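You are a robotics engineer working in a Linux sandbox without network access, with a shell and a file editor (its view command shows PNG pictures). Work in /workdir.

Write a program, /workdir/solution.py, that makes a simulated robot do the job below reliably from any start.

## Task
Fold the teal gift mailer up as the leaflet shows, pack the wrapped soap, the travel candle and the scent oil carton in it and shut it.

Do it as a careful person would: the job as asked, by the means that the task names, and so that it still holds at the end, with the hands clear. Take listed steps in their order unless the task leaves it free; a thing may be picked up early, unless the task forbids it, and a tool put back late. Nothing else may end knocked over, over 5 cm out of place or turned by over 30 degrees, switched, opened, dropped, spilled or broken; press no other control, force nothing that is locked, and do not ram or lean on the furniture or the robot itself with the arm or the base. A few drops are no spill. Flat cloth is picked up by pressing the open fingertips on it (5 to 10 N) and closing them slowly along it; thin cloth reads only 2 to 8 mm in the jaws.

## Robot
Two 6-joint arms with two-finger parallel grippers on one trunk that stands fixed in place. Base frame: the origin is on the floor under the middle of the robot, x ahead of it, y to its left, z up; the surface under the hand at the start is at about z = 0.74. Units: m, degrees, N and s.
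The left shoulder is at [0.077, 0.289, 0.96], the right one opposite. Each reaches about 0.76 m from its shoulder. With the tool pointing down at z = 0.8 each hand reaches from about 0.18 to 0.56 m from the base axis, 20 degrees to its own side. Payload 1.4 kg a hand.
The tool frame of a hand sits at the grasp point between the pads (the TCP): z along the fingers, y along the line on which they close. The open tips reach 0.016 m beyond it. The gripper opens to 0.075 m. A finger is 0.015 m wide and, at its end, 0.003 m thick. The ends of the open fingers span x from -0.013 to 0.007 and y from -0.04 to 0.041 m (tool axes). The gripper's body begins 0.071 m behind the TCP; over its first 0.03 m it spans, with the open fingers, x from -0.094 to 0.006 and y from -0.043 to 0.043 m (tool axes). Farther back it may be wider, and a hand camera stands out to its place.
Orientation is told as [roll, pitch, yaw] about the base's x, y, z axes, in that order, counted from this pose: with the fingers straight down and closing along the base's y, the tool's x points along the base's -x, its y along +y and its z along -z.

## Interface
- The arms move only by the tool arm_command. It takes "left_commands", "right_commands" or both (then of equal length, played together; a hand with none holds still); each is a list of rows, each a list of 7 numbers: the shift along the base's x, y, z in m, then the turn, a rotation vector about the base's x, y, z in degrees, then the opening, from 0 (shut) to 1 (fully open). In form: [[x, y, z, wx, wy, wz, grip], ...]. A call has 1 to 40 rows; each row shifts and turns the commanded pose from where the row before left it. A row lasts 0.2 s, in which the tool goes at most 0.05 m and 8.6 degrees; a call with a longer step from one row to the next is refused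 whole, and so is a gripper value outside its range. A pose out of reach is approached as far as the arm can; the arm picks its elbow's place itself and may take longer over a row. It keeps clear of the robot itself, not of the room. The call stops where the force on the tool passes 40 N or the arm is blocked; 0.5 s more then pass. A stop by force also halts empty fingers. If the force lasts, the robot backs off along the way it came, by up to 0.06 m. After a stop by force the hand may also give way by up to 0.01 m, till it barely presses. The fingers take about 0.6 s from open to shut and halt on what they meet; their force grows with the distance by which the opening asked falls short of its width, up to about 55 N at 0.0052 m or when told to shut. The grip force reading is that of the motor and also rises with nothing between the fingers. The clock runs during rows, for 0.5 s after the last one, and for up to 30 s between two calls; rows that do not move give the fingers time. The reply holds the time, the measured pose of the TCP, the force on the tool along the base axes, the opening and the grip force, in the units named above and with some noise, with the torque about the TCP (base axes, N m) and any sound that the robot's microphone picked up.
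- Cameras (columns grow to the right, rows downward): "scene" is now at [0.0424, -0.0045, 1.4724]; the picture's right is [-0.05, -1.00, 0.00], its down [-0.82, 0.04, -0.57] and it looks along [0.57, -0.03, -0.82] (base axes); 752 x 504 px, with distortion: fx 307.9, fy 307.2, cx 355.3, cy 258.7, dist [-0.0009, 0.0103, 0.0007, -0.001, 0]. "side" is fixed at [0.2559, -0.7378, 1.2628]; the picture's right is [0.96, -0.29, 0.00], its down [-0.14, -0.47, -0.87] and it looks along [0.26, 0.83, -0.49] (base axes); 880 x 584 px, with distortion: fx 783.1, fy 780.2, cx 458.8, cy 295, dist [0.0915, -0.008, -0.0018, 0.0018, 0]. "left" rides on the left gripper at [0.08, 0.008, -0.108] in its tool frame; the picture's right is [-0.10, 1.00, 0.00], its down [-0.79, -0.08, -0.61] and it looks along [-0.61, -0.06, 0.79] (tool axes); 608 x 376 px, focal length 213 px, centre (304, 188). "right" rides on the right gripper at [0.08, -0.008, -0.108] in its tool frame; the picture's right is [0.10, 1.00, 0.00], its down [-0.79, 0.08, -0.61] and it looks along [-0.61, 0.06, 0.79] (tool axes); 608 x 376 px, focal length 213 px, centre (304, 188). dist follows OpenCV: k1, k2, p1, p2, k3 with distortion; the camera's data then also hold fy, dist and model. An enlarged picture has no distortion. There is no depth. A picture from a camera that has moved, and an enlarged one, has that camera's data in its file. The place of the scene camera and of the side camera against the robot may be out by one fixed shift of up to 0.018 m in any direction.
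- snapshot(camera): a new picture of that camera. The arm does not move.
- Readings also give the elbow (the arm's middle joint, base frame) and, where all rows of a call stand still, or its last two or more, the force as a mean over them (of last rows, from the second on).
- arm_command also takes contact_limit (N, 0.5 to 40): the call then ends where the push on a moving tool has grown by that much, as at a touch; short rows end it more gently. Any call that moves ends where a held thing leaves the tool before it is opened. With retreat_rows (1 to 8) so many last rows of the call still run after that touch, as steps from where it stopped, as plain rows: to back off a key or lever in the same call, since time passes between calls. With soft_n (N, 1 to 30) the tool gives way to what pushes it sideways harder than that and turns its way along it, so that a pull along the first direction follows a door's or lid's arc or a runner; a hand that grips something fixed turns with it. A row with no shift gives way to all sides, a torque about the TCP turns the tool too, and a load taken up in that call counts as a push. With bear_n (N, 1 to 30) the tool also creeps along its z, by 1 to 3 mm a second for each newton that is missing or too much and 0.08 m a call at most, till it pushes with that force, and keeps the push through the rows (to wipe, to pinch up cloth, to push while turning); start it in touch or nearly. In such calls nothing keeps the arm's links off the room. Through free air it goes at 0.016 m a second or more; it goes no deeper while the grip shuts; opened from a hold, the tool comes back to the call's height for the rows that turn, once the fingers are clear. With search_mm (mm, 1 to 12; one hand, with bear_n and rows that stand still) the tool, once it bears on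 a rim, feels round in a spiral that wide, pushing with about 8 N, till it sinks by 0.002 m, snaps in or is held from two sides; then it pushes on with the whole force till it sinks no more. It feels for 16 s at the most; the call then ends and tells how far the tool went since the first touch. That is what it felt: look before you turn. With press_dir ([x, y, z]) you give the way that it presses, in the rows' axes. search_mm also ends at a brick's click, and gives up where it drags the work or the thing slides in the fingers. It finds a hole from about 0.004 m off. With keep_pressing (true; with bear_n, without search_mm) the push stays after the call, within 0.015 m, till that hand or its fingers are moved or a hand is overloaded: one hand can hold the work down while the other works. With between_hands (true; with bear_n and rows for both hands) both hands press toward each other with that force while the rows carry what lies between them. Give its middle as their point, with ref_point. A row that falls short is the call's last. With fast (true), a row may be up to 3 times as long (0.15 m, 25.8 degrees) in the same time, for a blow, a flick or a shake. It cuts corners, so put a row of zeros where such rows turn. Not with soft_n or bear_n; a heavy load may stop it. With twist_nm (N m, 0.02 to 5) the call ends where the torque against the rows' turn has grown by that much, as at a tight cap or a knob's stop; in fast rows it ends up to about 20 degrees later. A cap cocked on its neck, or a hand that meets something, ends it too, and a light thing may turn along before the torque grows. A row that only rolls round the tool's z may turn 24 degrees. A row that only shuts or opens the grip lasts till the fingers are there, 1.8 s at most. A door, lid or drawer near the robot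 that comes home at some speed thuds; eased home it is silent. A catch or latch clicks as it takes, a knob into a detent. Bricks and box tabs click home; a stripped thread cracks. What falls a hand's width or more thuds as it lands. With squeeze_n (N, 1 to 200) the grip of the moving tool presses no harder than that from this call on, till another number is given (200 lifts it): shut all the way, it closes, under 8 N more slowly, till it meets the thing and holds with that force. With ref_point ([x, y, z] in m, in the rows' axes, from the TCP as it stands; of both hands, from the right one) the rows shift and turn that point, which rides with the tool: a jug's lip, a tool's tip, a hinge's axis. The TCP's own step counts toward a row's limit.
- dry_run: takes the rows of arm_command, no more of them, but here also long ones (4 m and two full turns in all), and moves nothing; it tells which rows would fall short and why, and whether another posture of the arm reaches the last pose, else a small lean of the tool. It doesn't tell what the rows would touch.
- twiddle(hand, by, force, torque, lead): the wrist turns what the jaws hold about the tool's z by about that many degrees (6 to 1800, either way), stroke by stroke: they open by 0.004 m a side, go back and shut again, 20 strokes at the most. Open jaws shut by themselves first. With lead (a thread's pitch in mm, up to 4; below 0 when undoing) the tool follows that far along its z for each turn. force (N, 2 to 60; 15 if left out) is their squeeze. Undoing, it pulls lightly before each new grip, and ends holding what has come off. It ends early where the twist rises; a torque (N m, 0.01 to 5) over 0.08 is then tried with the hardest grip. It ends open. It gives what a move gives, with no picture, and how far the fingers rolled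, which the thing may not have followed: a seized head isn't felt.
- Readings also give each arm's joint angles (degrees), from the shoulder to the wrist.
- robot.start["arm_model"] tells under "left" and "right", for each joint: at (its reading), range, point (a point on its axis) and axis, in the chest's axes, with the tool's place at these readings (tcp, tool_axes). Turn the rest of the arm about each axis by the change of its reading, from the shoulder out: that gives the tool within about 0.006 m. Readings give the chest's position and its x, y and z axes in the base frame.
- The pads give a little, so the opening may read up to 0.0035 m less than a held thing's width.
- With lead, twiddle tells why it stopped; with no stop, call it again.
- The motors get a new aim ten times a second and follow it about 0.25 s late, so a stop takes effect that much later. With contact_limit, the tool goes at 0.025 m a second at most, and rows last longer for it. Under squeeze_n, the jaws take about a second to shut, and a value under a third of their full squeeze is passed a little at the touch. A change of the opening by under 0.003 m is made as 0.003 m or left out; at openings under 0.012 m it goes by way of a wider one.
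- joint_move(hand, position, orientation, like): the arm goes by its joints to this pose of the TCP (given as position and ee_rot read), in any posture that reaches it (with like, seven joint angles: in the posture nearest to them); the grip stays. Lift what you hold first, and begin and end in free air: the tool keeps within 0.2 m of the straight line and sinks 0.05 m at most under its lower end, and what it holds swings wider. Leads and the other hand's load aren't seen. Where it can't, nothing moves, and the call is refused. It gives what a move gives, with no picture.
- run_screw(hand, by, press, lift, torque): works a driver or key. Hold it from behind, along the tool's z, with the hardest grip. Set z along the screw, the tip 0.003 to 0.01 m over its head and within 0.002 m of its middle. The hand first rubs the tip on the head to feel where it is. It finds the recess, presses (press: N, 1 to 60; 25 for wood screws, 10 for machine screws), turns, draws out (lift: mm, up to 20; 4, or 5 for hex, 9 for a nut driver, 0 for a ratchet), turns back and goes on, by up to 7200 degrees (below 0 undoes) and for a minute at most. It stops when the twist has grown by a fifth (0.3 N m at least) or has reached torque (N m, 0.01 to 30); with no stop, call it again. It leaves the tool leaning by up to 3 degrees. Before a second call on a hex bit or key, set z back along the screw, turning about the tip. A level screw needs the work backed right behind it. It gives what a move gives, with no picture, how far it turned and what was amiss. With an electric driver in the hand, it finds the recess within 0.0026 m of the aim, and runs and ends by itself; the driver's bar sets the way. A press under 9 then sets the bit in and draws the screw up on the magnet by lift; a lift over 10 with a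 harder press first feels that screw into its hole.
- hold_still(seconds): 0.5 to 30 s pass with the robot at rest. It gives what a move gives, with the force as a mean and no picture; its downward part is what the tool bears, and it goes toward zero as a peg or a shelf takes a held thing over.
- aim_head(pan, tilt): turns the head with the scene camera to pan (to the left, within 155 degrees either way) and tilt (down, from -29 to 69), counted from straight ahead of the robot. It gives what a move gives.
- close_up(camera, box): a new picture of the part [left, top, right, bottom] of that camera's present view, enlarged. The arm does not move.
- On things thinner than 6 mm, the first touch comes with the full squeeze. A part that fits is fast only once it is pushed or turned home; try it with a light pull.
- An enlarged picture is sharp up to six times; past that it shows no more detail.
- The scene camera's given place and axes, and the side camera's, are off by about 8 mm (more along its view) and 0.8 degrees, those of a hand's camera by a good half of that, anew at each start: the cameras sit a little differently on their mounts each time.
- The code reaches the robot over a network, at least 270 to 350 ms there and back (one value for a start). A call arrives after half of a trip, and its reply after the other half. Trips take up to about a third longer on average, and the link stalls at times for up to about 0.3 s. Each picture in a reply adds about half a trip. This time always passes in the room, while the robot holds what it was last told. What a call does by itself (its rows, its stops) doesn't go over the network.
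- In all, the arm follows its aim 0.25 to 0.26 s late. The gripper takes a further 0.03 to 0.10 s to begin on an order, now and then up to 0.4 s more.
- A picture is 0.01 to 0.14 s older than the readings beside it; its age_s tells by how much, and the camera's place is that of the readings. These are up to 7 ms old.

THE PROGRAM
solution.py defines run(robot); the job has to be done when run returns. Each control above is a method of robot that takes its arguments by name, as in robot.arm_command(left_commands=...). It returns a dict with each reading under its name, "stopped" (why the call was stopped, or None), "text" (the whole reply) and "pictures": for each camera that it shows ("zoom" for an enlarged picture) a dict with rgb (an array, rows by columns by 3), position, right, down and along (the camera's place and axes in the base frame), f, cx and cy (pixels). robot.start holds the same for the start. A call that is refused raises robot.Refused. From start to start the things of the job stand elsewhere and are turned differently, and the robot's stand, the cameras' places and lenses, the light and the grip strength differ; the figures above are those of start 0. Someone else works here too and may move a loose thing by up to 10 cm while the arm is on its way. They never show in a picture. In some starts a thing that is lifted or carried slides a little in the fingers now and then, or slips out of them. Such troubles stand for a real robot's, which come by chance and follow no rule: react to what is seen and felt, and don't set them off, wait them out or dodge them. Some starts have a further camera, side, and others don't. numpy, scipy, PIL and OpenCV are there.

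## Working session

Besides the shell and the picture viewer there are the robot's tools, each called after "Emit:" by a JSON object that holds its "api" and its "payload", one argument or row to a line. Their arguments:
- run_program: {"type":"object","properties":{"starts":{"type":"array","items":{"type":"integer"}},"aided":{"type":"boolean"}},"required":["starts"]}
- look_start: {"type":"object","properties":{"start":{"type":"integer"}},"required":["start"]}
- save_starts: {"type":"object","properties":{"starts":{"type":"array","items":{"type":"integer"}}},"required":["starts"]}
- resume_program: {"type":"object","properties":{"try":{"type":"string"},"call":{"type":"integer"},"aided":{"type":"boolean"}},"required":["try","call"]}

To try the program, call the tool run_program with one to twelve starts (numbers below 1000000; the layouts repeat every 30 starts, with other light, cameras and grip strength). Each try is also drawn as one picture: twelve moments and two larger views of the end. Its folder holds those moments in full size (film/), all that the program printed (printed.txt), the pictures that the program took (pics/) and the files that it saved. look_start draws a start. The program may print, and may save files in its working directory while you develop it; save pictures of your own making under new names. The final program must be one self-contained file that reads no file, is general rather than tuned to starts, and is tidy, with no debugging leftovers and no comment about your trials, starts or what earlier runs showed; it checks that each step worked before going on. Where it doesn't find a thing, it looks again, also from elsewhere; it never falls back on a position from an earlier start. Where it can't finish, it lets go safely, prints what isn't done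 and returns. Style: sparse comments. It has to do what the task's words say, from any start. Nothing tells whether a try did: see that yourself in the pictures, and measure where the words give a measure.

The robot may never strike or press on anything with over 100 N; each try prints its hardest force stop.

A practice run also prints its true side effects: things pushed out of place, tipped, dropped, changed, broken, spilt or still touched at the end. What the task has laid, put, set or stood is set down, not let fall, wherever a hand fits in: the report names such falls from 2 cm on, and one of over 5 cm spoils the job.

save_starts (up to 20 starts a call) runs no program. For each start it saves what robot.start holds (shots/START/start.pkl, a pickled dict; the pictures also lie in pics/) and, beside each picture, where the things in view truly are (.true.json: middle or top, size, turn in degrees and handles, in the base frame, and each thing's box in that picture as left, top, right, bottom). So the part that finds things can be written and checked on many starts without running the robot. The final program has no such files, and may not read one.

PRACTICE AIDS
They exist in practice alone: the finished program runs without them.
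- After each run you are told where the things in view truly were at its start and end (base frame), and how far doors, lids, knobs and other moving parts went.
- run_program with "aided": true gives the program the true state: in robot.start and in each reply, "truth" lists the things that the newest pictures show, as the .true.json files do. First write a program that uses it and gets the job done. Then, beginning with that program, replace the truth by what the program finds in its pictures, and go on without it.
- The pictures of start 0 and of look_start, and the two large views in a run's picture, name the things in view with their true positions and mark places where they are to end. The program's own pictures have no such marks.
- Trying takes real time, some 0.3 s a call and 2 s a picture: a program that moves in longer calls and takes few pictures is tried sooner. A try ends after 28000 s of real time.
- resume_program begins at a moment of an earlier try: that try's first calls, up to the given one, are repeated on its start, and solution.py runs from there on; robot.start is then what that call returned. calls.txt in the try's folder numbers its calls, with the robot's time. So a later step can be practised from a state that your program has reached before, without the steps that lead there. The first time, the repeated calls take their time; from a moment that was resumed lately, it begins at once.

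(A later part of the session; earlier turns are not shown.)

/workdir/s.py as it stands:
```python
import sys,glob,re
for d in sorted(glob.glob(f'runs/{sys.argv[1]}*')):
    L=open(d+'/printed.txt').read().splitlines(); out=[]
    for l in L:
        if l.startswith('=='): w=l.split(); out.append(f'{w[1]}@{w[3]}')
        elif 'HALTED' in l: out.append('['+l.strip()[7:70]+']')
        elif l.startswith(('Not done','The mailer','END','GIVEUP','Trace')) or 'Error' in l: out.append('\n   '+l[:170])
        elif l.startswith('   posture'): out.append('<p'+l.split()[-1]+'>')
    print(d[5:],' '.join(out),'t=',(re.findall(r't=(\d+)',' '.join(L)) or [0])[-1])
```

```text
truly, at the start (base frame, m): teal gift mailer middle [0.455, 0.201, 0.741], turned -97.0 degrees; wrapped soap middle [0.475, -0.156, 0.759], turned -35.0 degrees; teal gift mailer inside top [0.459, 0.2, 0.743], turned -97.0 degrees; travel candle middle [0.534, -0.087, 0.761], turned -38.0 degrees; scent oil carton middle [0.581, -0.016, 0.761], turned -43.0 degrees; teal gift mailer front wall middle [0.374, 0.211, 0.741], turned to 0.0 degrees (shut 90.0, open 0.0); teal gift mailer right front ear middle [0.361, 0.099, 0.741], turned to -0.0 degrees (shut 90.0, open 0.0); teal gift mailer right outer wall middle [0.439, 0.081, 0.741], turned to -0.0 degrees (shut 90.0, open 0.0); teal gift mailer right wall top middle [0.435, 0.05, 0.741], turned to 0.0 degrees (shut 90.0, open 0.0); teal gift mailer right inner wall middle [0.431, 0.02, 0.741], turned to 0.0 degrees (shut 90.0, open 0.0); teal gift mailer left front ear middle [0.39, 0.324, 0.741], turned to -0.0 degrees (shut 90.0, open 0.0); teal gift mailer back wall middle [0.536, 0.19, 0.741], turned to -0.0 degrees (shut 90.0, open 0.0); teal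 gift mailer right back ear middle [0.52, 0.078, 0.741], turned to 0.0 degrees (shut 90.0, open 0.0); teal gift mailer left outer wall middle [0.471, 0.321, 0.741], turned to -0.0 degrees (shut 90.0, open 0.0); teal gift mailer left wall top middle [0.475, 0.351, 0.741], turned to 0.0 degrees (shut 90.0, open 0.0); teal gift mailer left back ear middle [0.549, 0.303, 0.741], turned to 0.0 degrees (shut 90.0, open 0.0)
truly, at the end (base frame, m): teal gift mailer middle [0.405, 0.076, 0.741], turned -93.0 degrees; wrapped soap middle [0.398, 0.032, 0.753], turned -2.0 degrees; teal gift mailer inside top [0.409, 0.076, 0.743], turned -93.0 degrees; travel candle middle [0.421, 0.088, 0.755], turned -61.0 degrees; scent oil carton middle [0.402, 0.129, 0.755], turned -2.0 degrees; teal gift mailer left front ear middle [0.379, 0.168, 0.768], turned to 89.5 degrees (shut 90.0, open 0.0); teal gift mailer left wall top middle [0.41, 0.167, 0.797], turned to 86.4 degrees (shut 90.0, open 0.0); teal gift mailer left outer wall middle [0.41, 0.17, 0.769], turned to 89.5 degrees (shut 90.0, open 0.0); teal gift mailer left inner wall middle [0.41, 0.163, 0.77], turned to 92.8 degrees (shut 90.0, open 0.0); teal gift mailer left lid wing middle [0.41, 0.156, 0.774], turned to 96.4 degrees (shut 90.0, open 0.0); teal gift mailer left back ear middle [0.44, 0.165, 0.767], turned to 89.5 degrees (shut 90.0, open 0.0); teal gift mailer front wall middle [0.351, 0.079, 0.769], turned to 89.2 degrees (shut 90.0, open 0.0); teal gift mailer tuck flap middle [0.354, 0.079, 0.768], turned to 88.3 degrees (shut 90.0, open 0.0); teal gift mailer right wall top middle [0.401, -0.014, 0.797], turned to 80.3 degrees (shut 90.0, open 0.0); teal gift mailer right front ear middle [0.37, -0.012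, 0.768], turned to 89.5 degrees (shut 90.0, open 0.0); teal gift mailer lid middle [0.406, 0.076, 0.794], turned to 91.3 degrees (shut 90.0, open 0.0)
truly, parts that move: teal gift mailer front wall turns from 90 (shut) to 0 (open) degrees: 0 at the start, 0 to 152.3 on the way, 89.2 at the end; teal gift mailer right front ear turns from 90 (shut) to 0 (open) degrees: -0 at the start, -47.1 to 167.8 on the way, 89.5 at the end; teal gift mailer right outer wall turns from 90 (shut) to 0 (open) degrees: -0 at the start, -0.1 to 90.5 on the way, 89.6 at the end; teal gift mailer right wall top turns from 90 (shut) to 0 (open) degrees: 0 at the start, -0.1 to 97.9 on the way, 80.3 at the end; teal gift mailer right inner wall turns from 90 (shut) to 0 (open) degrees: 0 at the start, 0 to 111.1 on the way, 98.8 at the end; teal gift mailer left front ear turns from 90 (shut) to 0 (open) degrees: -0 at the start, -47.1 to 151.9 on the way, 89.5 at the end; teal gift mailer back wall turns from 90 (shut) to 0 (open) degrees: -0 at the start, -0 to 149.3 on the way, 91.3 at the end; teal gift mailer right back ear turns from 90 (shut) to 0 (open) degrees: 0 at the start, -28.2 to 163.3 on the way, 89.5 at the end
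 0.4] 
== fold_wing-1 call 346 t=819
  landed -2.5 l:[-13.  88.  62.] F[ 1.3 -0.8 -2.5] |  |  
  landed -2.1 l:[-14.  88.  62.] F[ 1.2 -0.3 -2.2] |  |  
  landed -0.9 l:[-15.  89.  62.] F[ 1.4 -0.3 -2.3] |  |  
  bearing l:[-14.  87.  62.] F[ -0.3   1.3 -16. ] |  |  
  peak r:[ 74. -49. 105.] F[ 2.6  1.4 -1.5] l:[-14.  89.  61.] F[ -0.2   1.1 -16.3] | back=88 lid=-23 Lto=87 Lin=93 Rwi=172 | [404.  75.  -2.] 
  look 379 [393.3  64.6  -2. ] 0.62/200 Rwi=91 | off [-10.7  -9.4  -0. ] Lto 80!=87 Lin 100!=93
== fold_wing1 call 379 t=874
  landed -0.6 r:[-12. -91.  60.] F[ 1.1  1.5 -2.3] | back=89 lid=-16 Rwi=93 |  
  bearing r:[ -9. -91.  63.] F[ -0.2   0.5 -16.9] |  |  
  peak l:[ 73.  50. 105.] F[ 2.9 -2.5 -1.9] r:[ -9. -91.  61.] F[ -0.3   0.3 -16.8] | lid=-24 tuck=66 Lwi=172 | [404.  74.  -3.] 
  look 406 [393.8  64.5  -2.4] 0.57/181 Lwi=96 | off [-10.2  -9.5   0.6] Lto 80!=86 Lin 100!=93
== crease_lid1 call 406 t=921
   posture (28, -30) 1.4
  landed 0.4 r:[-12. -90.  60.] F[ 0.7  1.  -1.3] | lid=-16 Lwi=97 |  
  bearing r:[-10. -91.  59.] F[ -1.1  -0.6 -20. ] |  |  
  look 431 [394.5  64.5  -2.4] 0.61/150 lid=47 tuck=56 | off [-9.5 -9.5  0.6] lid 47!=41 tuck 56!=66 Lto 80!=86 Lin 100!=93
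  lid 43.4 65.8
== tuck_in1 call 435 t=976
   posture (28, -30) 1.7
  landed 0.9 r:[-12. -89.  61.] F[ 0.8  1.2 -1.9] | back=91 lid=41 |  
  bearing r:[ -9. -91.  59.] F[ -0.9  -0.7 -20.1] |  |  
  ! 453 arm_command stopped in row 8 (left hand): the held thing left the tool; the commanded pose is now the measured one []
  over (72, 4, 14) l:[-44. -18.  68.] F[-1.3  0.6 -1.4] r:[ -77. -153.    3.] F[ -0.2   1.3 -14.4] | lid=81 tuck=97 | [405.  76.  -3.] 
  over (75, 4.5, -10) l:[-45. -16.  73.] F[-0.9  0.6 -1.1] r:[ -77. -153.    3.] F[ -0.2   1.3 -14.4] | lid=84 tuck=96 | [405.  76.  -3.] 
  pressed -0.4 l:[-44. -17.  64.] F[ -0.9  -0.9 -17.5] r:[ -76. -153.    3.] F[ -0.3   1.3 -14.2] | lid=91 tuck=88 | [405.  76.  -3.] 
  look 463 [394.5  66.6  -2.4] 0.36/86 lid=90 tuck=88 | off [-10.5  -9.4   0.6] Lto 80!=86 Lin 100!=93
  look 465 [394.6  66.5  -2.4] 0.40/76 lid=37 tuck=-10 | off [-10.4  -9.5   0.6] lid 37!=91 tuck -10!=88 Lto 80!=86 Lin 100!=93
  look 467 [393.   66.7  -2.4] 0.38/82 lid=65 tuck=56 | off [-12.   -9.3   0.6] lid 65!=91 tuck 56!=88 Lto 80!=86 Lin 100!=93
  lid 88.6 92
The mailer is folded, packed and shut.
== end call 471 t=1040
END front=89 back=91 lid=91 tuck=88 Lfrea=90 Lbaea=90 Lou=90 Lto=86 Lin=93 Lwi=96 Rfrea=90 Rbaea=90 Rou=90 Rto=80 Rin=99 Rwi=93

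start 68: the program ran to its end; ended at 1035 s after 472 calls; force stops 1, the hardest at 145 N; side effects: none; picture: runs/081_start68/film.png
truly, at the start (base frame, m): teal gift mailer middle [0.454, 0.151, 0.741], turned -71.0 degrees; wrapped soap middle [0.524, -0.142, 0.759], turned -63.0 degrees; teal gift mailer inside top [0.458, 0.152, 0.743], turned -71.0 degrees; travel candle middle [0.607, -0.108, 0.761], turned -66.0 degrees; scent oil carton middle [0.682, -0.067, 0.761], turned -71.0 degrees; teal gift mailer front wall middle [0.377, 0.124, 0.741], turned to 0.0 degrees (shut 90.0, open 0.0); teal gift mailer left front ear middle [0.34, 0.231, 0.741], turned to -0.0 degrees (shut 90.0, open 0.0); teal gift mailer right front ear middle [0.416, 0.017, 0.741], turned to -0.0 degrees (shut 90.0, open 0.0); teal gift mailer left outer wall middle [0.414, 0.265, 0.741], turned to -0.0 degrees (shut 90.0, open 0.0); teal gift mailer right outer wall middle [0.494, 0.037, 0.741], turned to -0.0 degrees (shut 90.0, open 0.0); teal gift mailer left wall top middle [0.403, 0.294, 0.741], turned to 0.0 degrees (shut 90.0, open 0.0); teal gift mailer right wall top middle [0.505, 0.008, 0.741], turned to 0.0 degrees (shut 90.0, open 0.0); teal gift mailer left inner wall middle [0.393, 0.323, 0.741], turned to 0.0 degrees (shut 90.0, open 0.0); teal gift mailer back wall middle [0.531, 0.178, 0.741], turned to -0.0 degrees (shut 90.0, open 0.0); teal gift mailer right inner wall middle [0.515, -0.021, 0.741], turned to 0.0 degrees (shut 90.0, open 0.0); teal gift mailer left back ear middle [0.492, 0.285, 0.741], turned to 0.0 degrees (shut 90.0, open 0.0)
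truly, at the end (base frame, m): teal gift mailer middle [0.422, 0.044, 0.741], turned -90.0 degrees; wrapped soap middle [0.413, 0.001, 0.753], turned 180.0 degrees; teal gift mailer inside top [0.426, 0.044, 0.743], turned -90.0 degrees; travel candle middle [0.437, 0.057, 0.755], turned -83.0 degrees; scent oil carton middle [0.425, 0.099, 0.755], turned -180.0 degrees; teal gift mailer left front ear middle [0.392, 0.134, 0.768], turned to 89.5 degrees (shut 90.0, open 0.0); teal gift mailer left wall top middle [0.422, 0.134, 0.797], turned to 82.7 degrees (shut 90.0, open 0.0); teal gift mailer left outer wall middle [0.422, 0.138, 0.769], turned to 89.5 degrees (shut 90.0, open 0.0); teal gift mailer left inner wall middle [0.422, 0.13, 0.77], turned to 96.5 degrees (shut 90.0, open 0.0); teal gift mailer left lid wing middle [0.423, 0.125, 0.774], turned to 92.1 degrees (shut 90.0, open 0.0); teal gift mailer left back ear middle [0.452, 0.134, 0.767], turned to 89.5 degrees (shut 90.0, open 0.0); teal gift mailer right front ear middle [0.391, -0.046, 0.768], turned to 89.5 degrees (shut 90.0, open 0.0); teal gift mailer right wall top middle [0.422, -0.046, 0.797], turned to 80.2 degrees (shut 90.0, open 0.0); teal gift mailer right outer wall middle [0.422, -0.049, 0.769], turned to 89.6 degrees (shut 90.0, open 0.0)
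truly, parts that move: teal gift mailer front wall turns from 90 (shut) to 0 (open) degrees: 0 at the start, 0 to 149.3 on the way, 89.3 at the end; teal gift mailer left front ear turns from 90 (shut) to 0 (open) degrees: -0 at the start, -35.8 to 152.1 on the way, 89.5 at the end; teal gift mailer right front ear turns from 90 (shut) to 0 (open) degrees: -0 at the start, -35.8 to 167.8 on the way, 89.5 at the end; teal gift mailer left outer wall turns from 90 (shut) to 0 (open) degrees: -0 at the start, -0.4 to 90.5 on the way, 89.5 at the end; teal gift mailer right outer wall turns from 90 (shut) to 0 (open) degrees: -0 at the start, -0.1 to 90.5 on the way, 89.6 at the end; teal gift mailer left wall top turns from 90 (shut) to 0 (open) degrees: 0 at the start, 0 to 98.1 on the way, 82.7 at the end; teal gift mailer right wall top turns from 90 (shut) to 0 (open) degrees: 0 at the start, -0.1 to 94 on the way, 80.2 at the end; teal gift mailer left inner wall turns from 90 (shut) to 0 (open) degrees: 0 at the start, 0 to 104.7 on the way, 96.5 at the end
  |  
  peak r:[ 75. -52. 102.] F[ 0.6 -0.1  0.1] l:[-11.  91.  61.] F[  0.   -0.4 -17.1] | back=87 lid=-28 tuck=66 Rwi=172 | [418.  44.  -1.] 
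  look 371 [435.   43.3  -0.7] 0.66/218 Lwi=8 Rwi=94 | off [17.  -0.7  0.3] Lin 100!=96
== fold_wing1 call 371 t=854
  landed 2.8 r:[-10. -87.  63.] F[ 0.4  0.4 -1.8] | back=89 lid=-16 Rou=90 Rwi=94 |  
  landed 1.4 r:[-10. -89.  63.] F[ 0.5  0.3 -1.7] |  |  
  bearing r:[-10. -87.  64.] F[ -0.5  -1.1 -15.9] | Rou=90 |  
  peak l:[ 76.  51. 104.] F[ 2.3 -1.2 -1.3] r:[-10. -87.  62.] F[ -0.4  -1.1 -15.8] | lid=-26 Lwi=172 | [418.  44.  -1.] 
  look 396 [435.   43.   -0.7] 0.61/200 Lwi=91 | off [17.  -1.   0.3] Lin 100!=96
== crease_lid1 call 396 t=898
  landed 2.1 r:[-11. -88.  61.] F[ 0.3  0.2 -1.2] | lid=-16 Lwi=92 |  
  landed 0.8 r:[-11. -89.  61.] F[ 0.3  0.2 -1. ] |  |  
  bearing r:[-12. -87.  61.] F[ -1.3  -2.2 -19.2] |  |  
  look 422 [435.6  43.1  -0.7] 0.60/158 lid=46 | off [17.6 -0.9  0.3] Lin 100!=96
  lid 44.0 64.8
== tuck_in1 call 426 t=952
  landed 1.7 r:[-10. -88.  61.] F[ 0.6  0.7 -1.5] | back=91 lid=41 |  
  bearing r:[-12. -86.  60.] F[ -0.9  -1.7 -19.5] |  |  
  ! 443 arm_command stopped in row 5 (left hand): the held thing left the tool; the commanded pose is now the measured one []
  ! 444 arm_command stopped in row 17 (right hand): the force on the tool passed its limit at 145 N (the readings are from after the stop); the commanded pose is now the measured one []
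   HALTED stopped in row 17 (right hand): the force on the tool passed its limit at 145 N (the readings are from after the stop); the commanded pose is now the measured one
  look 449 [439.   43.3   0.3] 0.40/127 lid=37 tuck=52 | off [17.  -0.7  0.3] Lin 100!=96
  look 451 [439.2  43.3   0.3] 0.40/125  | off [17.2 -0.7  0.3] Lin 100!=96
  look 453 [439.1  43.3   0.3] 0.41/129  | off [17.1 -0.7  0.3] Lin 100!=96
  lid 81.7 88
== press_lid1 call 457 t=1008
  pressed 1.1 l:[-46. -13.  65.] F[ -0.8  -1.8 -18.6] r:[-192. -461.  178.] F[ 0.3 -0.   1.2] | lid=92 tuck=88 | [422.  44.   0.] 
  look 464 [438.8  43.3   0.3] 0.35/88 lid=90 tuck=88 | off [16.8 -0.7  0.3] Lin 100!=96
  look 466 [438.8  43.2   0.3] 0.40/127 lid=37 tuck=57 | off [16.8 -0.8  0.3] Lin 100!=96
  look 468 [438.8  43.3   0.3] 0.42/133  | off [16.8 -0.7  0.3] Lin 100!=96
  lid 90.2 92
The mailer is folded, packed and shut.
== end call 472 t=1035
END front=89 back=91 lid=92 tuck=88 Lfrea=90 Lbaea=90 Lou=90 Lto=83 Lin=96 Lwi=92 Rfrea=90 Rbaea=90 Rou=90 Rto=80 Rin=99 Rwi=94

start 73: the program ran to its end; ended at 1029 s after 475 calls; force stops 0; side effects: none; picture: runs/081_start73/film.png
truly, at the start (base frame, m): teal gift mailer middle [0.455, 0.121, 0.741], turned -61.0 degrees; wrapped soap middle [0.646, -0.224, 0.759], turned 114.0 degrees; teal gift mailer inside top [0.459, 0.123, 0.743], turned -61.0 degrees; travel candle middle [0.56, -0.252, 0.761], turned 111.0 degrees; scent oil carton middle [0.483, -0.288, 0.761], turned 106.0 degrees; teal gift mailer front wall middle [0.384, 0.082, 0.741], turned to 0.0 degrees (shut 90.0, open 0.0); teal gift mailer left front ear middle [0.33, 0.182, 0.741], turned to -0.0 degrees (shut 90.0, open 0.0); teal gift mailer left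 outer wall middle [0.397, 0.227, 0.741], turned to -0.0 degrees (shut 90.0, open 0.0); teal gift mailer left wall top middle [0.382, 0.254, 0.741], turned to 0.0 degrees (shut 90.0, open 0.0); teal gift mailer right front ear middle [0.44, -0.017, 0.741], turned to -0.0 degrees (shut 90.0, open 0.0); teal gift mailer left inner wall middle [0.367, 0.281, 0.741], turned to 0.0 degrees (shut 90.0, open 0.0); teal gift mailer right outer wall middle [0.514, 0.015, 0.741], turned to -0.0 degrees (shut 90.0, open 0.0); teal gift mailer back wall middle [0.527, 0.161, 0.741], turned to -0.0 degrees (shut 90.0, open 0.0); teal gift mailer left back ear middle [0.471, 0.259, 0.741], turned to 0.0 degrees (shut 90.0, open 0.0); teal gift mailer right wall top middle [0.529, -0.012, 0.741], turned to 0.0 degrees (shut 90.0, open 0.0); teal gift mailer right back ear middle [0.581, 0.061, 0.741], turned to 0.0 degrees (shut 90.0, open 0.0)
truly, at the end (base frame, m): teal gift mailer middle [0.405, 0.082, 0.741], turned -90.0 degrees; wrapped soap middle [0.403, 0.039, 0.753], turned 179.0 degrees; teal gift mailer inside top [0.409, 0.082, 0.743], turned -90.0 degrees; travel candle middle [0.419, 0.096, 0.755], turned 105.0 degrees; scent oil carton middle [0.4, 0.139, 0.755], turned -179.0 degrees; teal gift mailer left front ear middle [0.374, 0.172, 0.768], turned to 89.5 degrees (shut 90.0, open 0.0); teal gift mailer left wall top middle [0.405, 0.172, 0.797], turned to 79.3 degrees (shut 90.0, open 0.0); teal gift mailer left outer wall middle [0.405, 0.176, 0.769], turned to 89.6 degrees (shut 90.0, open 0.0); teal gift mailer left inner wall middle [0.405, 0.169, 0.771], turned to 99.9 degrees (shut 90.0, open 0.0); teal gift mailer left lid wing middle [0.405, 0.163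, 0.774], turned to 93.7 degrees (shut 90.0, open 0.0); teal gift mailer left back ear middle [0.434, 0.172, 0.767], turned to 89.5 degrees (shut 90.0, open 0.0); gift goods board middle [0.561, -0.256, 0.744], turned 111.0 degrees; teal gift mailer front wall middle [0.35, 0.082, 0.769], turned to 89.2 degrees (shut 90.0, open 0.0); teal gift mailer tuck flap middle [0.353, 0.082, 0.768], turned to 88.3 degrees (shut 90.0, open 0.0); teal gift mailer lid middle [0.405, 0.082, 0.794], turned to 91.3 degrees (shut 90.0, open 0.0)
truly, parts that move: teal gift mailer front wall turns from 90 (shut) to 0 (open) degrees: 0 at the start, 0 to 151.7 on the way, 89.2 at the end; teal gift mailer left front ear turns from 90 (shut) to 0 (open) degrees: -0 at the start, -44.9 to 152.3 on the way, 89.5 at the end; teal gift mailer left outer wall turns from 90 (shut) to 0 (open) degrees: -0 at the start, -0.4 to 90.5 on the way, 89.6 at the end; teal gift mailer left wall top turns from 90 (shut) to 0 (open) degrees: 0 at the start, -0.4 to 98.2 on the way, 79.3 at the end; teal gift mailer right front ear turns from 90 (shut) to 0 (open) degrees: -0 at the start, -44.9 to 168.7 on the way, 89.5 at the end; teal gift mailer left inner wall turns from 90 (shut) to 0 (open) degrees: 0 at the start, 0 to 108.7 on the way, 99.9 at the end; teal gift mailer right outer wall turns from 90 (shut) to 0 (open) degrees: -0 at the start, -0.1 to 90.6 on the way, 89.6 at the end; teal gift mailer back wall turns from 90 (shut) to 0 (open) degrees: -0 at the start, -0 to 148.6 on the way, 91.3 at the end
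6 tuck=66 Rwi=172 | [402.  82.   0.] 
  look 364 [423.3  83.3   0.2] 0.65/199 Rwi=86 | off [21.3  2.3  0.2] 
== fold_wing-2 call 364 t=830
  landed -2.6 l:[-11.  87.  62.] F[ 1.3 -1.  -3.1] | back=89 lid=-16 Rwi=95 |  
  landed -2.2 l:[-13.  88.  62.] F[ 1.2 -0.4 -2.7] |  |  
  landed -0.4 l:[-14.  90.  62.] F[ 1.3 -0.4 -2.8] |  |  
  bearing l:[-13.  89.  61.] F[ -1.    1.9 -14.6] |  |  
  peak r:[ 75. -50. 103.] F[ 0.3 -0.8  0.1] l:[-13.  89.  61.] F[ -1.    1.9 -14.7] | back=87 lid=-26 Rwi=172 | [404.  81.   0.] 
  look 383 [425.1  82.5  -0.1] 0.65/222 Rwi=98 | off [21.1  1.5 -0.1] 
== fold_wing1 call 383 t=866
  landed 3.1 r:[ -9. -87.  64.] F[ 0.5  0.8 -1.9] | back=89 lid=-16 Rwi=99 |  
  landed 2.3 r:[-10. -88.  64.] F[ 0.3  0.2 -1.4] |  |  
  landed 1.4 r:[-11. -89.  64.] F[ 0.2 -0.1 -1.1] |  |  
  bearing r:[-10. -88.  66.] F[ -0.1  -0.6 -16.5] |  |  
  peak l:[ 74.  51. 103.] F[ 1.9 -0.9 -1.5] r:[ -9. -88.  63.] F[  0.1  -0.4 -17. ] | lid=-25 Lwi=172 | [404.  81.   0.] 
  look 411 [425.8  82.9   0.3] 0.61/196 Lwi=93 | off [21.8  1.9  0.3] 
== crease_lid1 call 411 t=915
  landed 1.5 r:[-12. -88.  60.] F[ 0.   0.2 -0.7] | lid=-16 Lwi=94 |  
  bearing r:[-11. -89.  61.] F[ -1.   -0.9 -20.2] |  |  
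  look 436 [426.1  82.9   0.2] 0.50/124 lid=47 tuck=63 | off [22.1  1.9  0.2] lid 47!=42 tuck 63!=66
  lid 44.5 65.0
== tuck_in1 call 440 t=968
  landed 1.6 r:[-10. -88.  61.] F[ 0.4  0.6 -1.2] | back=91 lid=42 |  
  bearing r:[ -9. -89.  62.] F[ -0.8  -0.6 -20.9] |  |  
  ! 457 arm_command stopped in row 8 (left hand): the held thing left the tool; the commanded pose is now the measured one []
  over (72, 4, 14) l:[-45. -18.  67.] F[-1.4  1.6 -0.5] r:[ -81. -150.    0.] F[ -0.3   0.8 -13.1] | lid=84 tuck=95 | [405.  82.   0.] 
  over (75, 4.5, -10) l:[-44. -17.  74.] F[-0.8  0.7 -1.3] r:[ -81. -150.    0.] F[ -0.3   0.8 -13.1] |  | [405.  82.   0.] 
  pressed 0.9 l:[-44. -19.  65.] F[ -0.6  -0.7 -17.8] r:[ -81. -150.   -0.] F[ -0.3   0.8 -13.1] | lid=91 tuck=88 | [405.  82.   0.] 
  look 467 [425.3  84.1  -0.3] 0.31/74 lid=90 tuck=88 | off [20.3  2.1 -0.3] 
  look 469 [425.9  83.8   0.1] 0.36/100 lid=36 tuck=77 | off [20.9  1.8  0.1] lid 36!=91 tuck 77!=88
  look 471 [424.9  83.9   0. ] 0.31/77 lid=56 tuck=59 | off [19.9  1.9  0. ] lid 56!=91 tuck 59!=88
  lid 89.4 88
The mailer is folded, packed and shut.
== end call 475 t=1029
END front=89 back=91 lid=91 tuck=88 Lfrea=90 Lbaea=90 Lou=90 Lto=79 Lin=100 Lwi=94 Rfrea=90 Rbaea=90 Rou=90 Rto=80 Rin=99 Rwi=99

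start 76: the program ran to its end; ended at 470 s after 199 calls; force stops 2, the hardest at 40 N; side effects: none; picture: runs/081_start76/film.png
truly, at the start (base frame, m): teal gift mailer middle [0.33, 0.225, 0.741], turned -98.0 degrees; wrapped soap middle [0.274, -0.272, 0.759], turned -13.0 degrees; teal gift mailer inside top [0.334, 0.224, 0.743], turned -98.0 degrees; travel candle middle [0.303, -0.187, 0.761], turned -16.0 degrees; scent oil carton middle [0.32, -0.103, 0.761], turned -21.0 degrees; gift goods board middle [0.299, -0.186, 0.744], turned -16.0 degrees; teal gift mailer right outer wall middle [0.312, 0.105, 0.741], turned to -0.0 degrees (shut 90.0, open 0.0); teal gift mailer right wall top middle [0.308, 0.074, 0.741], turned to 0.0 degrees (shut 90.0, open 0.0); teal gift mailer right front ear middle [0.234, 0.124, 0.741], turned to -0.0 degrees (shut 90.0, open 0.0); teal gift mailer right inner wall middle [0.303, 0.044, 0.741], turned to 0.0 degrees (shut 90.0, open 0.0); teal gift mailer right back ear middle [0.393, 0.101, 0.741], turned to 0.0 degrees (shut 90.0, open 0.0); teal gift mailer front wall middle [0.25, 0.237, 0.741], turned to 0.0 degrees (shut 90.0, open 0.0); teal gift mailer back wall middle [0.411, 0.213, 0.741], turned to -0.0 degrees (shut 90.0, open 0.0); teal gift mailer right lid wing middle [0.476, 0.1, 0.741], turned to 0.0 degrees (shut 90.0, open 0.0); teal gift mailer lid middle [0.49, 0.201, 0.741], turned to -0.0 degrees (shut 90.0, open 0.0); teal gift mailer left outer wall middle [0.348, 0.344, 0.741], turned to -0.0 degrees (shut 90.0, open 0.0)
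truly, at the end (base frame, m): teal gift mailer middle [0.435, 0.102, 0.742], turned -83.0 degrees; wrapped soap middle [0.268, -0.285, 0.759], turned -16.0 degrees; teal gift mailer inside top [0.439, 0.103, 0.743], turned -83.0 degrees; travel candle middle [0.301, -0.202, 0.761], turned -19.0 degrees; scent oil carton middle [0.322, -0.119, 0.761], turned -24.0 degrees; gift goods board middle [0.297, -0.202, 0.744], turned -19.0 degrees; teal gift mailer left inner wall middle [0.411, 0.282, 0.748], turned to 13.6 degrees (shut 90.0, open 0.0); teal gift mailer left front ear middle [0.352, 0.205, 0.764], turned to -18.5 degrees (shut 90.0, open 0.0); teal gift mailer left wall top middle [0.415, 0.253, 0.742], turned to 0.5 degrees (shut 90.0, open 0.0); teal gift mailer left outer wall middle [0.419, 0.222, 0.741], turned to -0.0 degrees (shut 90.0, open 0.0); teal gift mailer left lid wing middle [0.503, 0.214, 0.846], turned to 10.5 degrees (shut 90.0, open 0.0); teal gift mailer left back ear middle [0.486, 0.223, 0.765], turned to -12.6 degrees (shut 90.0, open 0.0); teal gift mailer right inner wall middle [0.458, -0.077, 0.749], turned to 14.0 degrees (shut 90.0, open 0.0); teal gift mailer front wall middle [0.373, 0.094, 0.768], turned to 72.9 degrees (shut 90.0, open 0.0); teal gift mailer right front ear middle [0.381, -0.018, 0.764], turned to -18.5 degrees (shut 90.0, open 0.0); teal gift mailer right wall top middle [0.455, -0.048, 0.742], turned to 0.9 degrees (shut 90.0, open 0.0)
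truly, parts that move: teal gift mailer right outer wall turns from 90 (shut) to 0 (open) degrees: -0 at the start, -0.1 to 4.8 on the way, -0 at the end; teal gift mailer right wall top turns from 90 (shut) to 0 (open) degrees: 0 at the start, -0.1 to 3 on the way, 0.9 at the end; teal gift mailer right front ear turns from 90 (shut) to 0 (open) degrees: -0 at the start, -33.9 to -0 on the way, -18.5 at the end; teal gift mailer right inner wall turns from 90 (shut) to 0 (open) degrees: 0 at the start, -0.1 to 37.7 on the way, 14 at the end; teal gift mailer right back ear turns from 90 (shut) to 0 (open) degrees: 0 at the start, -33.5 to 165.3 on the way, 75.8 at the end; teal gift mailer front wall turns from 90 (shut) to 0 (open) degrees: 0 at the start, 0 to 148.9 on the way, 72.9 at the end; teal gift mailer back wall turns from 90 (shut) to 0 (open) degrees: -0 at the start, -0.7 to 150.6 on the way, 72.8 at the end; teal gift mailer right lid wing turns from 90 (shut) to 0 (open) degrees: 0 at the start, -1.9 to 0 on the way, -1.5 at the end
[-28. -22.   8.] F[  0.1  -1.  -15.6] | front=18 back=88 lid=6 Lwi=18 Rou=1 | [425. 126.   6.] 
  look 113 [426.9 108.5   5.4] 0.93/306 front=17 back=39 tuck=6 Lto=3 Lwi=6 Rbaea=-6 Rto=-3 Rin=19 Rwi=-6 | off [  1.9 -17.5  -0.6] Lwi 6!=11 Rin 19!=14
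== fold_front1 call 113 t=267
  peak l:[-13.  41.  28.] F[ 10.3  -0.9 -20.3] r:[ 18. -38.   2.] F[ -0.2   0.4 -22.4] | front=149 back=39 lid=1 Lfrea=-34 Lwi=11 Rfrea=-34 Rou=0 | [430. 124.   4.] 
  look 132 [432.2 107.1   3.2] 0.79/259 front=80 tuck=3 Lfrea=42 Lin=12 Rfrea=78 Rto=3 Rin=13 | off [  2.2 -16.9  -0.8] Lfrea 42!=-18 Lto 4!=1 Lwi 7!=10
== fold_back1 call 132 t=308
  peak l:[15. 58. 32.] F[ -8.5  -0.2 -18.1] r:[ -15. -122.    1.] F[ -0.2  -0.4 -22.1] | front=82 back=151 lid=2 Lfrea=-18 Lbaea=-34 Rfrea=-18 Rbaea=-34 Rto=1 | [430. 124.   4.] 
  look 151 [431.8 106.8   3.5] 0.68/227 back=89 tuck=-1 Lbaea=-19 Rbaea=-17 Rwi=-2 | off [  1.8 -17.2  -0.5] Lfrea 42!=-18 Lwi 5!=11
== fold_ears-1 call 151 t=352
  ear 86 r:[ 17. -91.  19.] F[0.1 0.2 0.4] | back=88 Lbaea=-18 Rbaea=93 | [430. 124.   4.] 
  ear 164 r:[-53. -55.  18.] F[-0.2  0.  -0. ] | front=73 Rbaea=48 | [430. 124.   4.] 
  ear 164 r:[ 48. -54.  26.] F[ 1.3  0.9 -1.1] | back=74 Rbaea=165 | [430. 124.   4.] 
  look 170 [431.6 106.5   3.3] 0.76/194 front=62 back=73 lid=3 Lfrea=6 Lwi=10 Rfrea=89 Rbaea=89 Rto=-1 Rin=19 Rwi=1 | off [  1.6 -17.5  -0.7] front 62!=73 Lfrea 6!=-18 Rin 19!=14
== fold_front2 call 170 t=402
   confirm 994.6
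   HALTED the mailer has moved
  look 176 [432.8 111.1   4.1] 0.85/217 back=70 Lbaea=-13 Lwi=12 Rou=2 Rto=-7 Rin=22 | off [  1.8 -17.9  -0.9] front 62!=73 lid 2!=-1 Lfrea 6!=-18 Rin 22!=14
== fold_front3 call 176 t=417
   confirm 1236.7
   HALTED the mailer has moved
  look 182 [438.5 108.7   7.7] 0.85/211 Lin=14 Rfrea=6 Rto=-11 Rin=27 Rwi=-2 | off [  1.5 -17.3  -0.3] front 60!=73 Lfrea 6!=-18 Rin 27!=14
== fold_front4 call 182 t=431
   confirm 1220.0
   HALTED the mailer has moved
  look 188 [449.  105.3  11.9] 0.85/218 Lto=0 Lwi=10 Rbaea=76 | off [  2.  -17.7  -1.1] front 60!=73 Lfrea 6!=-18
== slide4 call 188 t=445
   route [449.  105.3  11.9] [436.  84.   6.] 3
  look 197 [436.6  84.6   6.9] 0.85/222 back=73 lid=0 Lwi=6 Rou=-1 Rto=-8 | off [  1.6 -17.4  -0.1] front 60!=73 Lfrea 6!=-18 Lwi 6!=10 Rfrea 6!=-18 Rto -8!=1 Rin 26!=14
Not done: the mailer is not folded, not packed, not shut (the front wall does not stay up).
== end call 199 t=470
END front=73 back=73 Lfrea=-18 Lbaea=-13 Lin=14 Lwi=10 Rfrea=-18 Rbaea=76 Rin=14

start 83: the program ran to its end; ended at 815 s after 328 calls; force stops 3, the hardest at 48 N; side effects: none; picture: runs/081_start83/film.png
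truly, at the start (base frame, m): teal gift mailer middle [0.307, 0.221, 0.741], turned -122.0 degrees; wrapped soap middle [0.464, -0.151, 0.759], turned 97.0 degrees; teal gift mailer inside top [0.31, 0.219, 0.743], turned -122.0 degrees; travel candle middle [0.374, -0.152, 0.761], turned 94.0 degrees; scent oil carton middle [0.29, -0.165, 0.761], turned 89.0 degrees; teal gift mailer right back ear middle [0.316, 0.082, 0.741], turned to 0.0 degrees (shut 90.0, open 0.0); teal gift mailer right outer wall middle [0.244, 0.118, 0.741], turned to -0.0 degrees (shut 90.0, open 0.0); teal gift mailer back wall middle [0.377, 0.178, 0.741], turned to -0.0 degrees (shut 90.0, open 0.0); teal gift mailer right wall top middle [0.228, 0.091, 0.741], turned to 0.0 degrees (shut 90.0, open 0.0); teal gift mailer right inner wall middle [0.212, 0.065, 0.741], turned to 0.0 degrees (shut 90.0, open 0.0); teal gift mailer right lid wing middle [0.392, 0.049, 0.741], turned to 0.0 degrees (shut 90.0, open 0.0); teal gift mailer right front ear middle [0.179, 0.166, 0.741], turned to -0.0 degrees (shut 90.0, open 0.0); teal gift mailer lid middle [0.445, 0.136, 0.741], turned to -0.0 degrees (shut 90.0, open 0.0); teal gift mailer front wall middle [0.238, 0.263, 0.741], turned to 0.0 degrees (shut 90.0, open 0.0); teal gift mailer left back ear middle [0.435, 0.276, 0.741], turned to 0.0 degrees (shut 90.0, open 0.0); teal gift mailer left outer wall middle [0.37, 0.324, 0.741], turned to -0.0 degrees (shut 90.0, open 0.0)
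truly, at the end (base frame, m): teal gift mailer middle [0.413, 0.103, 0.741], turned -94.0 degrees; wrapped soap middle [0.464, -0.151, 0.759], turned 97.0 degrees; teal gift mailer inside top [0.417, 0.103, 0.743], turned -94.0 degrees; travel candle middle [0.374, -0.152, 0.761], turned 94.0 degrees; scent oil carton middle [0.29, -0.165, 0.761], turned 89.0 degrees; teal gift mailer left inner wall middle [0.426, 0.284, 0.748], turned to 14.0 degrees (shut 90.0, open 0.0); teal gift mailer left front ear middle [0.347, 0.212, 0.767], turned to -53.2 degrees (shut 90.0, open 0.0); teal gift mailer left wall top middle [0.424, 0.255, 0.742], turned to 0.4 degrees (shut 90.0, open 0.0); gift goods board middle [0.375, -0.156, 0.744], turned 94.0 degrees; teal gift mailer left outer wall middle [0.422, 0.224, 0.742], turned to 0.0 degrees (shut 90.0, open 0.0); teal gift mailer left lid wing middle [0.473, 0.201, 0.85], turned to 10.6 degrees (shut 90.0, open 0.0); teal gift mailer left back ear middle [0.45, 0.19, 0.768], turned to 92.5 degrees (shut 90.0, open 0.0); teal gift mailer front wall middle [0.358, 0.107, 0.769], turned to 87.8 degrees (shut 90.0, open 0.0); teal gift mailer tuck flap middle [0.472, 0.099, 0.925], turned to -0.0 degrees (shut 90.0, open 0.0); teal gift mailer lid middle [0.47, 0.099, 0.849], turned to -0.2 degrees (shut 90.0, open 0.0)
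truly, parts that move: teal gift mailer right back ear turns from 90 (shut) to 0 (open) degrees: 0 at the start, -29.1 to 167.4 on the way, 89.5 at the end; teal gift mailer right outer wall turns from 90 (shut) to 0 (open) degrees: -0 at the start, -0.1 to 90.7 on the way, 89.5 at the end; teal gift mailer back wall turns from 90 (shut) to 0 (open) degrees: -0 at the start, -0.1 to 149.5 on the way, 88.8 at the end; teal gift mailer right wall top turns from 90 (shut) to 0 (open) degrees: 0 at the start, -0.5 to 98.1 on the way, 81.3 at the end; teal gift mailer right inner wall turns from 90 (shut) to 0 (open) degrees: 0 at the start, 0 to 111.1 on the way, 98 at the end; teal gift mailer right lid wing turns from 90 (shut) to 0 (open) degrees: 0 at the start, 0 to 0 on the way, 0 at the end; teal gift mailer right front ear turns from 90 (shut) to 0 (open) degrees: -0 at the start, -49.2 to 166.7 on the way, 89.5 at the end; teal gift mailer lid turns from 90 (shut) to 0 (open) degrees: -0 at the start, -0.4 to 5.8 on the way, -0.2 at the end
 129.   2.] 
  ! 233 arm_command stopped in row 2 (right hand): the force on the tool passed its limit at 40 N (the readings are from after the stop); the commanded pose is now the measured one []
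   HALTED stopped in row 2 (right hand): the force on the tool passed its limit at 40 N (the readings are from after the stop); the commanded pose is now the measured one
  look 238 [450.5 122.3   0.2] 0.72/201 Lfrea=-50 Lbaea=52 | off [11.5 -5.7  0.2] front 84!=88
== fold_ears2 call 238 t=594
  ear 164 l:[-39.  61.  18.] F[-1.3 -1.5 -0.7] | front=88 lid=-0 | [438. 127.   0.] 
  ear 164 l:[44. 56. 21.] F[ 1.8 -0.8 -1.2] | Lbaea=172 | [438. 127.   0.] 
  look 255 [443.9 116.1  -1.3] 0.77/219 Lbaea=92 Lou=-4 Lto=10 Lin=7 | off [10.9 -5.9  0.7] front 85!=88 Lou -4!=0 Lto 10!=0 Lin 7!=14
== fold_ears3 call 255 t=640
  ear 164 l:[-39.  59.  17.] F[-1.5 -0.8  0.1] | Lbaea=93 Rto=78 Rin=102 | [432. 119.  -1.] 
  look 268 [439.5 109.5  -1.6] 0.75/215 Lto=7 Lin=10 | off [11.5 -5.5  0.4] front 85!=88 Lto 7!=0 Lin 10!=14
== fold_ears4 call 268 t=675
  ear 164 l:[-38.  60.  17.] F[-1.7 -0.9  0.3] | Rto=80 Rin=100 | [428. 113.  -2.] 
  look 281 [436.3 103.8  -1.5] 0.75/213 Lou=-1 Rwi=2 | off [11.3 -5.2  0.5] Lfrea -50!=-53 Lto 5!=0 Lin 10!=14
== fold_ears5 call 281 t=709
  ear 164 l:[-40.  60.  17.] F[-1.7 -0.9  0. ] | Rto=81 Rin=100 | [424. 107.  -1.] 
  look 294 [424.2  97.2  -3.2] 0.71/203  | off [11.2 -5.8  0.8] Lfrea -50!=-53 Lto 5!=0 Lin 10!=14
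== slide1 call 294 t=742
   route [424.2  97.2  -3.2] [436.  84.   2.] 2
   HALTED the wall is not in the jaws
  look 302 [424.   97.2  -3.3] 0.72/205 Lto=4 | off [11.  -5.8  0.7] Lfrea -49!=-53 Lto 4!=0
== slide2 call 302 t=759
   route [424.   97.2  -3.3] [436.  84.   2.] 2
   HALTED the wall is not in the jaws
  look 310 [424.4  97.2  -3.4] 0.72/204  | off [11.4 -5.8  0.6] front 85!=88 Lfrea -50!=-53 Lto 5!=0
== slide3 call 310 t=776
   route [424.4  97.2  -3.4] [436.  84.   2.] 2
   HALTED the wall is not in the jaws
  look 318 [424.6  97.1  -3.6] 0.74/212 Lto=8 | off [11.6 -5.9  0.4] front 85!=88 Lou -4!=0 Lto 8!=0 Lin 10!=14
== slide4 call 318 t=793
   route [424.6  97.1  -3.6] [436.  84.   2.] 2
   HALTED the wall is not in the jaws
  look 326 [424.4  97.2  -3.6] 0.76/218  | off [11.4 -5.8  0.4] front 85!=88 Lou -3!=0 Lto 7!=0
Not done: the mailer is not folded, not packed, not shut (an ear does not stay in).
== end call 328 t=815
END front=88 back=89 Lfrea=-53 Lbaea=92 Lin=14 Lwi=11 Rfrea=90 Rbaea=90 Rou=90 Rto=81 Rin=98
```

```bash
cd /workdir; python3 s.py 081
```

```text
081_start62 slide1@33 pry_side1@42 pry_side-1@50 pry_front1@58 pry_front2@66 raise_back1@74 fold_front1@89 fold_back1@108 fold_ears-1@126 square_walls1@145 roll_side-1@158 slide1@188 fold_ears1@197 fold_ears2@218 roll_side1@231 packtravelca1@259 packwrappeds1@275 packscentoil1@291 <p-9.5> <p-16.0> <p-8.6> <p-5.6> <p-4.7> <p-6.3> <p-3.2> <p0.8> <p0.8> <p-2.2> packscentoil2@297 <p-0.5> packscentoil3@311 fold_tuck1@327 fold_wing-1@346 fold_wing1@379 crease_lid1@406 <p1.4> tuck_in1@435 <p1.7> 
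   The mailer is folded, packed and shut. end@471 
   END front=89 back=91 lid=91 tuck=88 Lfrea=90 Lbaea=90 Lou=90 Lto=86 Lin=93 Lwi=96 Rfrea=90 Rbaea=90 Rou=90 Rto=80 Rin=99 Rwi=93 t= 89
081_start64 slide1@33 pry_side1@42 pry_side-1@50 pry_front1@58 pry_front2@66 raise_back1@74 fold_front1@89 fold_back1@108 fold_ears-1@126 square_walls1@145 roll_side-1@158 slide1@185 fold_ears1@194 fold_ears2@215 roll_side1@228 packtravelca1@256 packscentoil1@272 packwrappeds1@288 <p-0.9> <p-1.1> <p-7.6> [the mailer has moved] packwrappeds2@295 slide1@312 packwrappeds3@322 fold_tuck1@338 fold_wing-1@355 fold_wing1@386 fold_wing2@412 crease_lid1@429 tuck_in1@458 
   The mailer is folded, packed and shut. end@492 
   END front=89 back=91 lid=91 tuck=88 Lfrea=90 Lbaea=90 Lou=90 Lto=78 Lin=101 Lwi=96 Rfrea=90 Rbaea=90 Rou=90 Rto=79 Rin=100 Rwi=94 t= 89
081_start65 slide1@33 slide2@42 pry_side1@51 pry_side-1@59 pry_front1@67 pry_front2@75 raise_back1@83 fold_front1@98 fold_back1@117 fold_ears-1@135 square_walls1@154 roll_side-1@167 slide1@195 fold_ears1@204 fold_ears2@225 roll_side1@238 [the side wall is not in the jaws] roll_side2@266 slide1@290 packtravelca1@300 packwrappeds1@316 packscentoil1@332 fold_tuck1@348 fold_wing-1@366 fold_wing-2@397 fold_wing1@421 crease_lid1@448 tuck_in1@478 
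   The mailer is folded, packed and shut. end@515 
   END front=89 back=91 lid=91 tuck=88 Lfrea=90 Lbaea=90 Lou=90 Lto=82 Lin=98 Lwi=92 Rfrea=90 Rbaea=90 Rou=90 Rto=94 Rin=86 Rwi=93 t= 89
081_start66 slide1@33 pry_side1@42 pry_side-1@50 pry_front1@58 pry_front2@66 raise_back1@74 slide2@89 fold_front1@98 fold_back1@117 fold_ears-1@135 fold_ears-2@154 square_walls1@165 roll_side-1@178 slide3@215 [the mailer has moved] slide4@224 square_walls2@233 roll_side-2@246 seat_side-1@276 [stopped in row 2 (left hand): the force on the tool passed its ] 
   Not done: the mailer is not folded, not packed, not shut (the mailer is not to be seen). end@313 
   END front=83 back=83 Lfrea=-25 Lbaea=-9 Lou=7 Lin=10 Lwi=11 Rfrea=89 Rbaea=89 Rou=89 Rto=71 Rin=103 t= 83
081_start68 slide1@33 pry_side1@42 pry_side-1@50 pry_front1@58 pry_front2@66 raise_back1@74 slide2@89 fold_front1@98 fold_back1@117 fold_ears-1@135 square_walls1@154 square_walls2@167 roll_side-1@180 fold_ears1@210 roll_side1@231 slide1@259 packtravelca1@269 packwrappeds1@285 packscentoil1@301 <p-21.9> <p-3.7> <p-30.3> <p-23.5> <p-19.3> <p-15.2> <p-11.1> <p-7.0> <p-2.9> <p-0.3> packscentoil2@307 fold_tuck1@323 fold_wing-1@340 fold_wing1@371 crease_lid1@396 tuck_in1@426 [stopped in row 17 (right hand): the force on the tool passed it] press_lid1@457 
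   The mailer is folded, packed and shut. end@472 
   END front=89 back=91 lid=92 tuck=88 Lfrea=90 Lbaea=90 Lou=90 Lto=83 Lin=96 Lwi=92 Rfrea=90 Rbaea=90 Rou=90 Rto=80 Rin=99 Rwi=94 t= 89
081_start72 slide1@33 slide2@42 pry_side1@51 pry_side-1@59 pry_front1@67 pry_front2@75 raise_back1@83 fold_front1@98 fold_back1@117 fold_ears-1@135 square_walls1@154 roll_side-1@167 slide1@196 fold_ears1@205 slide2@226 fold_ears2@235 slide3@248 roll_side1@257 packtravelca1@287 packwrappeds1@303 <p-3.5> <p-2.7> <p-6.2> <p-4.7> <p-3.1> <p1.1> slide1@308 packwrappeds2@318 packscentoil1@334 [stopped in row 8 (right hand): the held thing left the tool; th] packscentoil2@347 fold_tuck1@363 fold_wing-1@383 fold_wing1@416 slide1@444 fold_wing2@453 crease_lid1@478 tuck_in1@509 
   The mailer is folded, packed and shut. end@542 
   END front=89 back=91 lid=91 tuck=88 Lfrea=90 Lbaea=90 Lou=90 Lto=93 Lin=87 Lwi=90 Rfrea=90 Rbaea=90 Rou=90 Rto=83 Rin=97 Rwi=89 t= 89
081_start73 slide1@33 pry_side1@42 slide2@50 pry_side-1@59 pry_front1@67 pry_front2@75 raise_back1@83 fold_front1@98 fold_back1@117 fold_ears-1@135 square_walls1@154 roll_side-1@167 fold_ears1@197 fold_ears2@218 roll_side1@231 packtravelca1@260 packscentoil1@276 packwrappeds1@292 <p-3.4> <p-13.8> <p-5.3> <p-0.8> packwrappeds2@298 fold_tuck1@314 fold_wing-1@332 fold_wing-2@364 fold_wing1@383 crease_lid1@411 tuck_in1@440 
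   The mailer is folded, packed and shut. end@475 
   END front=89 back=91 lid=91 tuck=88 Lfrea=90 Lbaea=90 Lou=90 Lto=79 Lin=100 Lwi=94 Rfrea=90 Rbaea=90 Rou=90 Rto=80 Rin=99 Rwi=99 t= 89
081_start74 slide1@33 pry_side1@42 pry_side-1@50 pry_front1@58 pry_front2@66 raise_back1@74 fold_front1@89 fold_back1@108 fold_ears-1@126 square_walls1@145 roll_side-1@158 [stopped in row 2 (left hand): the force on the tool passed its ] slide2@198 [the mailer has moved] slide3@207 square_walls2@216 roll_side-2@229 slide1@250 fold_ears1@259 fold_ears2@280 roll_side1@293 slide1@320 packtravelca1@330 packscentoil1@346 packwrappeds1@362 fold_tuck1@378 fold_wing-1@396 fold_wing-2@427 fold_wing1@450 crease_lid1@475 tuck_in1@504 
   The mailer is folded, packed and shut. end@534 
   END front=89 back=91 lid=91 tuck=88 Lfrea=90 Lbaea=90 Lou=90 Lto=81 Lin=98 Lwi=93 Rfrea=90 Rbaea=90 Rou=90 Rto=84 Rin=96 Rwi=92 t= 89
081_start76 slide1@33 slide2@42 slide3@51 pry_side1@60 pry_side-1@68 pry_front1@76 [stopped in row 8 (left hand): the force on the tool passed its ] pry_front2@85 [stopped in row 17 (left hand): the force on the tool passed its] pry_front3@90 raise_back1@98 fold_front1@113 fold_back1@132 fold_ears-1@151 fold_front2@170 [the mailer has moved] fold_front3@176 [the mailer has moved] fold_front4@182 [the mailer has moved] slide4@188 
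   Not done: the mailer is not folded, not packed, not shut (the front wall does not stay up). end@199 
   END front=73 back=73 Lfrea=-18 Lbaea=-13 Lin=14 Lwi=10 Rfrea=-18 Rbaea=76 Rin=14 t= 73
081_start83 slide1@33 slide2@42 pry_side1@51 pry_side-1@59 pry_front1@67 pry_front2@75 raise_back1@83 fold_front1@98 [stopped in row 17 (left hand): the force on the tool passed its] fold_front2@107 [stopped in row 17 (left hand): the force on the tool passed its] fold_front3@116 fold_back1@135 fold_ears-1@153 square_walls1@172 roll_side-1@185 fold_ears1@214 [stopped in row 2 (right hand): the force on the tool passed its] fold_ears2@238 fold_ears3@255 fold_ears4@268 fold_ears5@281 slide1@294 [the wall is not in the jaws] slide2@302 [the wall is not in the jaws] slide3@310 [the wall is not in the jaws] slide4@318 [the wall is not in the jaws] 
   Not done: the mailer is not folded, not packed, not shut (an ear does not stay in). end@328 
   END front=88 back=89 Lfrea=-53 Lbaea=92 Lin=14 Lwi=11 Rfrea=90 Rbaea=90 Rou=90 Rto=81 Rin=98 t= 88
081_start84 slide1@33 slide2@42 pry_side1@51 pry_side-1@59 [stopped in row 5 (left hand): the force on the tool passed its ] pry_side-2@68 pry_side-3@76 pry_front1@84 [stopped in row 17 (left hand): the force on the tool passed its] pry_front2@89 pry_front3@97 raise_back1@105 fold_front1@120 fold_back1@139 fold_ears-1@158 fold_ears-2@177 square_walls1@188 fold_ears-3@201 square_walls2@212 roll_side-1@225 slide1@255 fold_ears1@264 fold_ears2@285 [stopped in row 2 (right hand): the force on the tool passed its] roll_side1@301 packtravelca1@330 packwrappeds1@346 packscentoil1@362 fold_tuck1@378 fold_wing-1@396 fold_wing-2@426 fold_wing1@449 crease_lid1@473 <p0.4> tuck_in1@504 <p1.0> 
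   The mailer is folded, packed and shut. end@537 
   END front=89 back=91 lid=91 tuck=88 Lfrea=90 Lbaea=90 Lou=90 Lto=79 Lin=100 Lwi=89 Rfrea=90 Rbaea=90 Rou=90 Rto=82 Rin=98 Rwi=92 t= 89
081_start85 slide1@33 pry_side1@42 pry_side-1@50 pry_front1@58 pry_front2@66 raise_back1@74 fold_front1@89 fold_back1@109 fold_ears-1@127 slide2@146 square_walls1@155 square_walls2@168 roll_side-1@181 slide1@210 fold_ears1@219 fold_ears2@240 roll_side1@253 packtravelca1@283 packwrappeds1@299 packscentoil1@315 fold_tuck1@331 fold_wing-1@350 fold_wing1@382 fold_wing2@409 crease_lid1@434 <p-0.2> tuck_in1@465 <p-1.9> 
   The mailer is folded, packed and shut. end@501 
   END front=89 back=91 lid=91 tuck=88 Lfrea=90 Lbaea=90 Lou=90 Lto=88 Lin=91 Lwi=95 Rfrea=90 Rbaea=90 Rou=90 Rto=87 Rin=92 Rwi=92 t= 89
```

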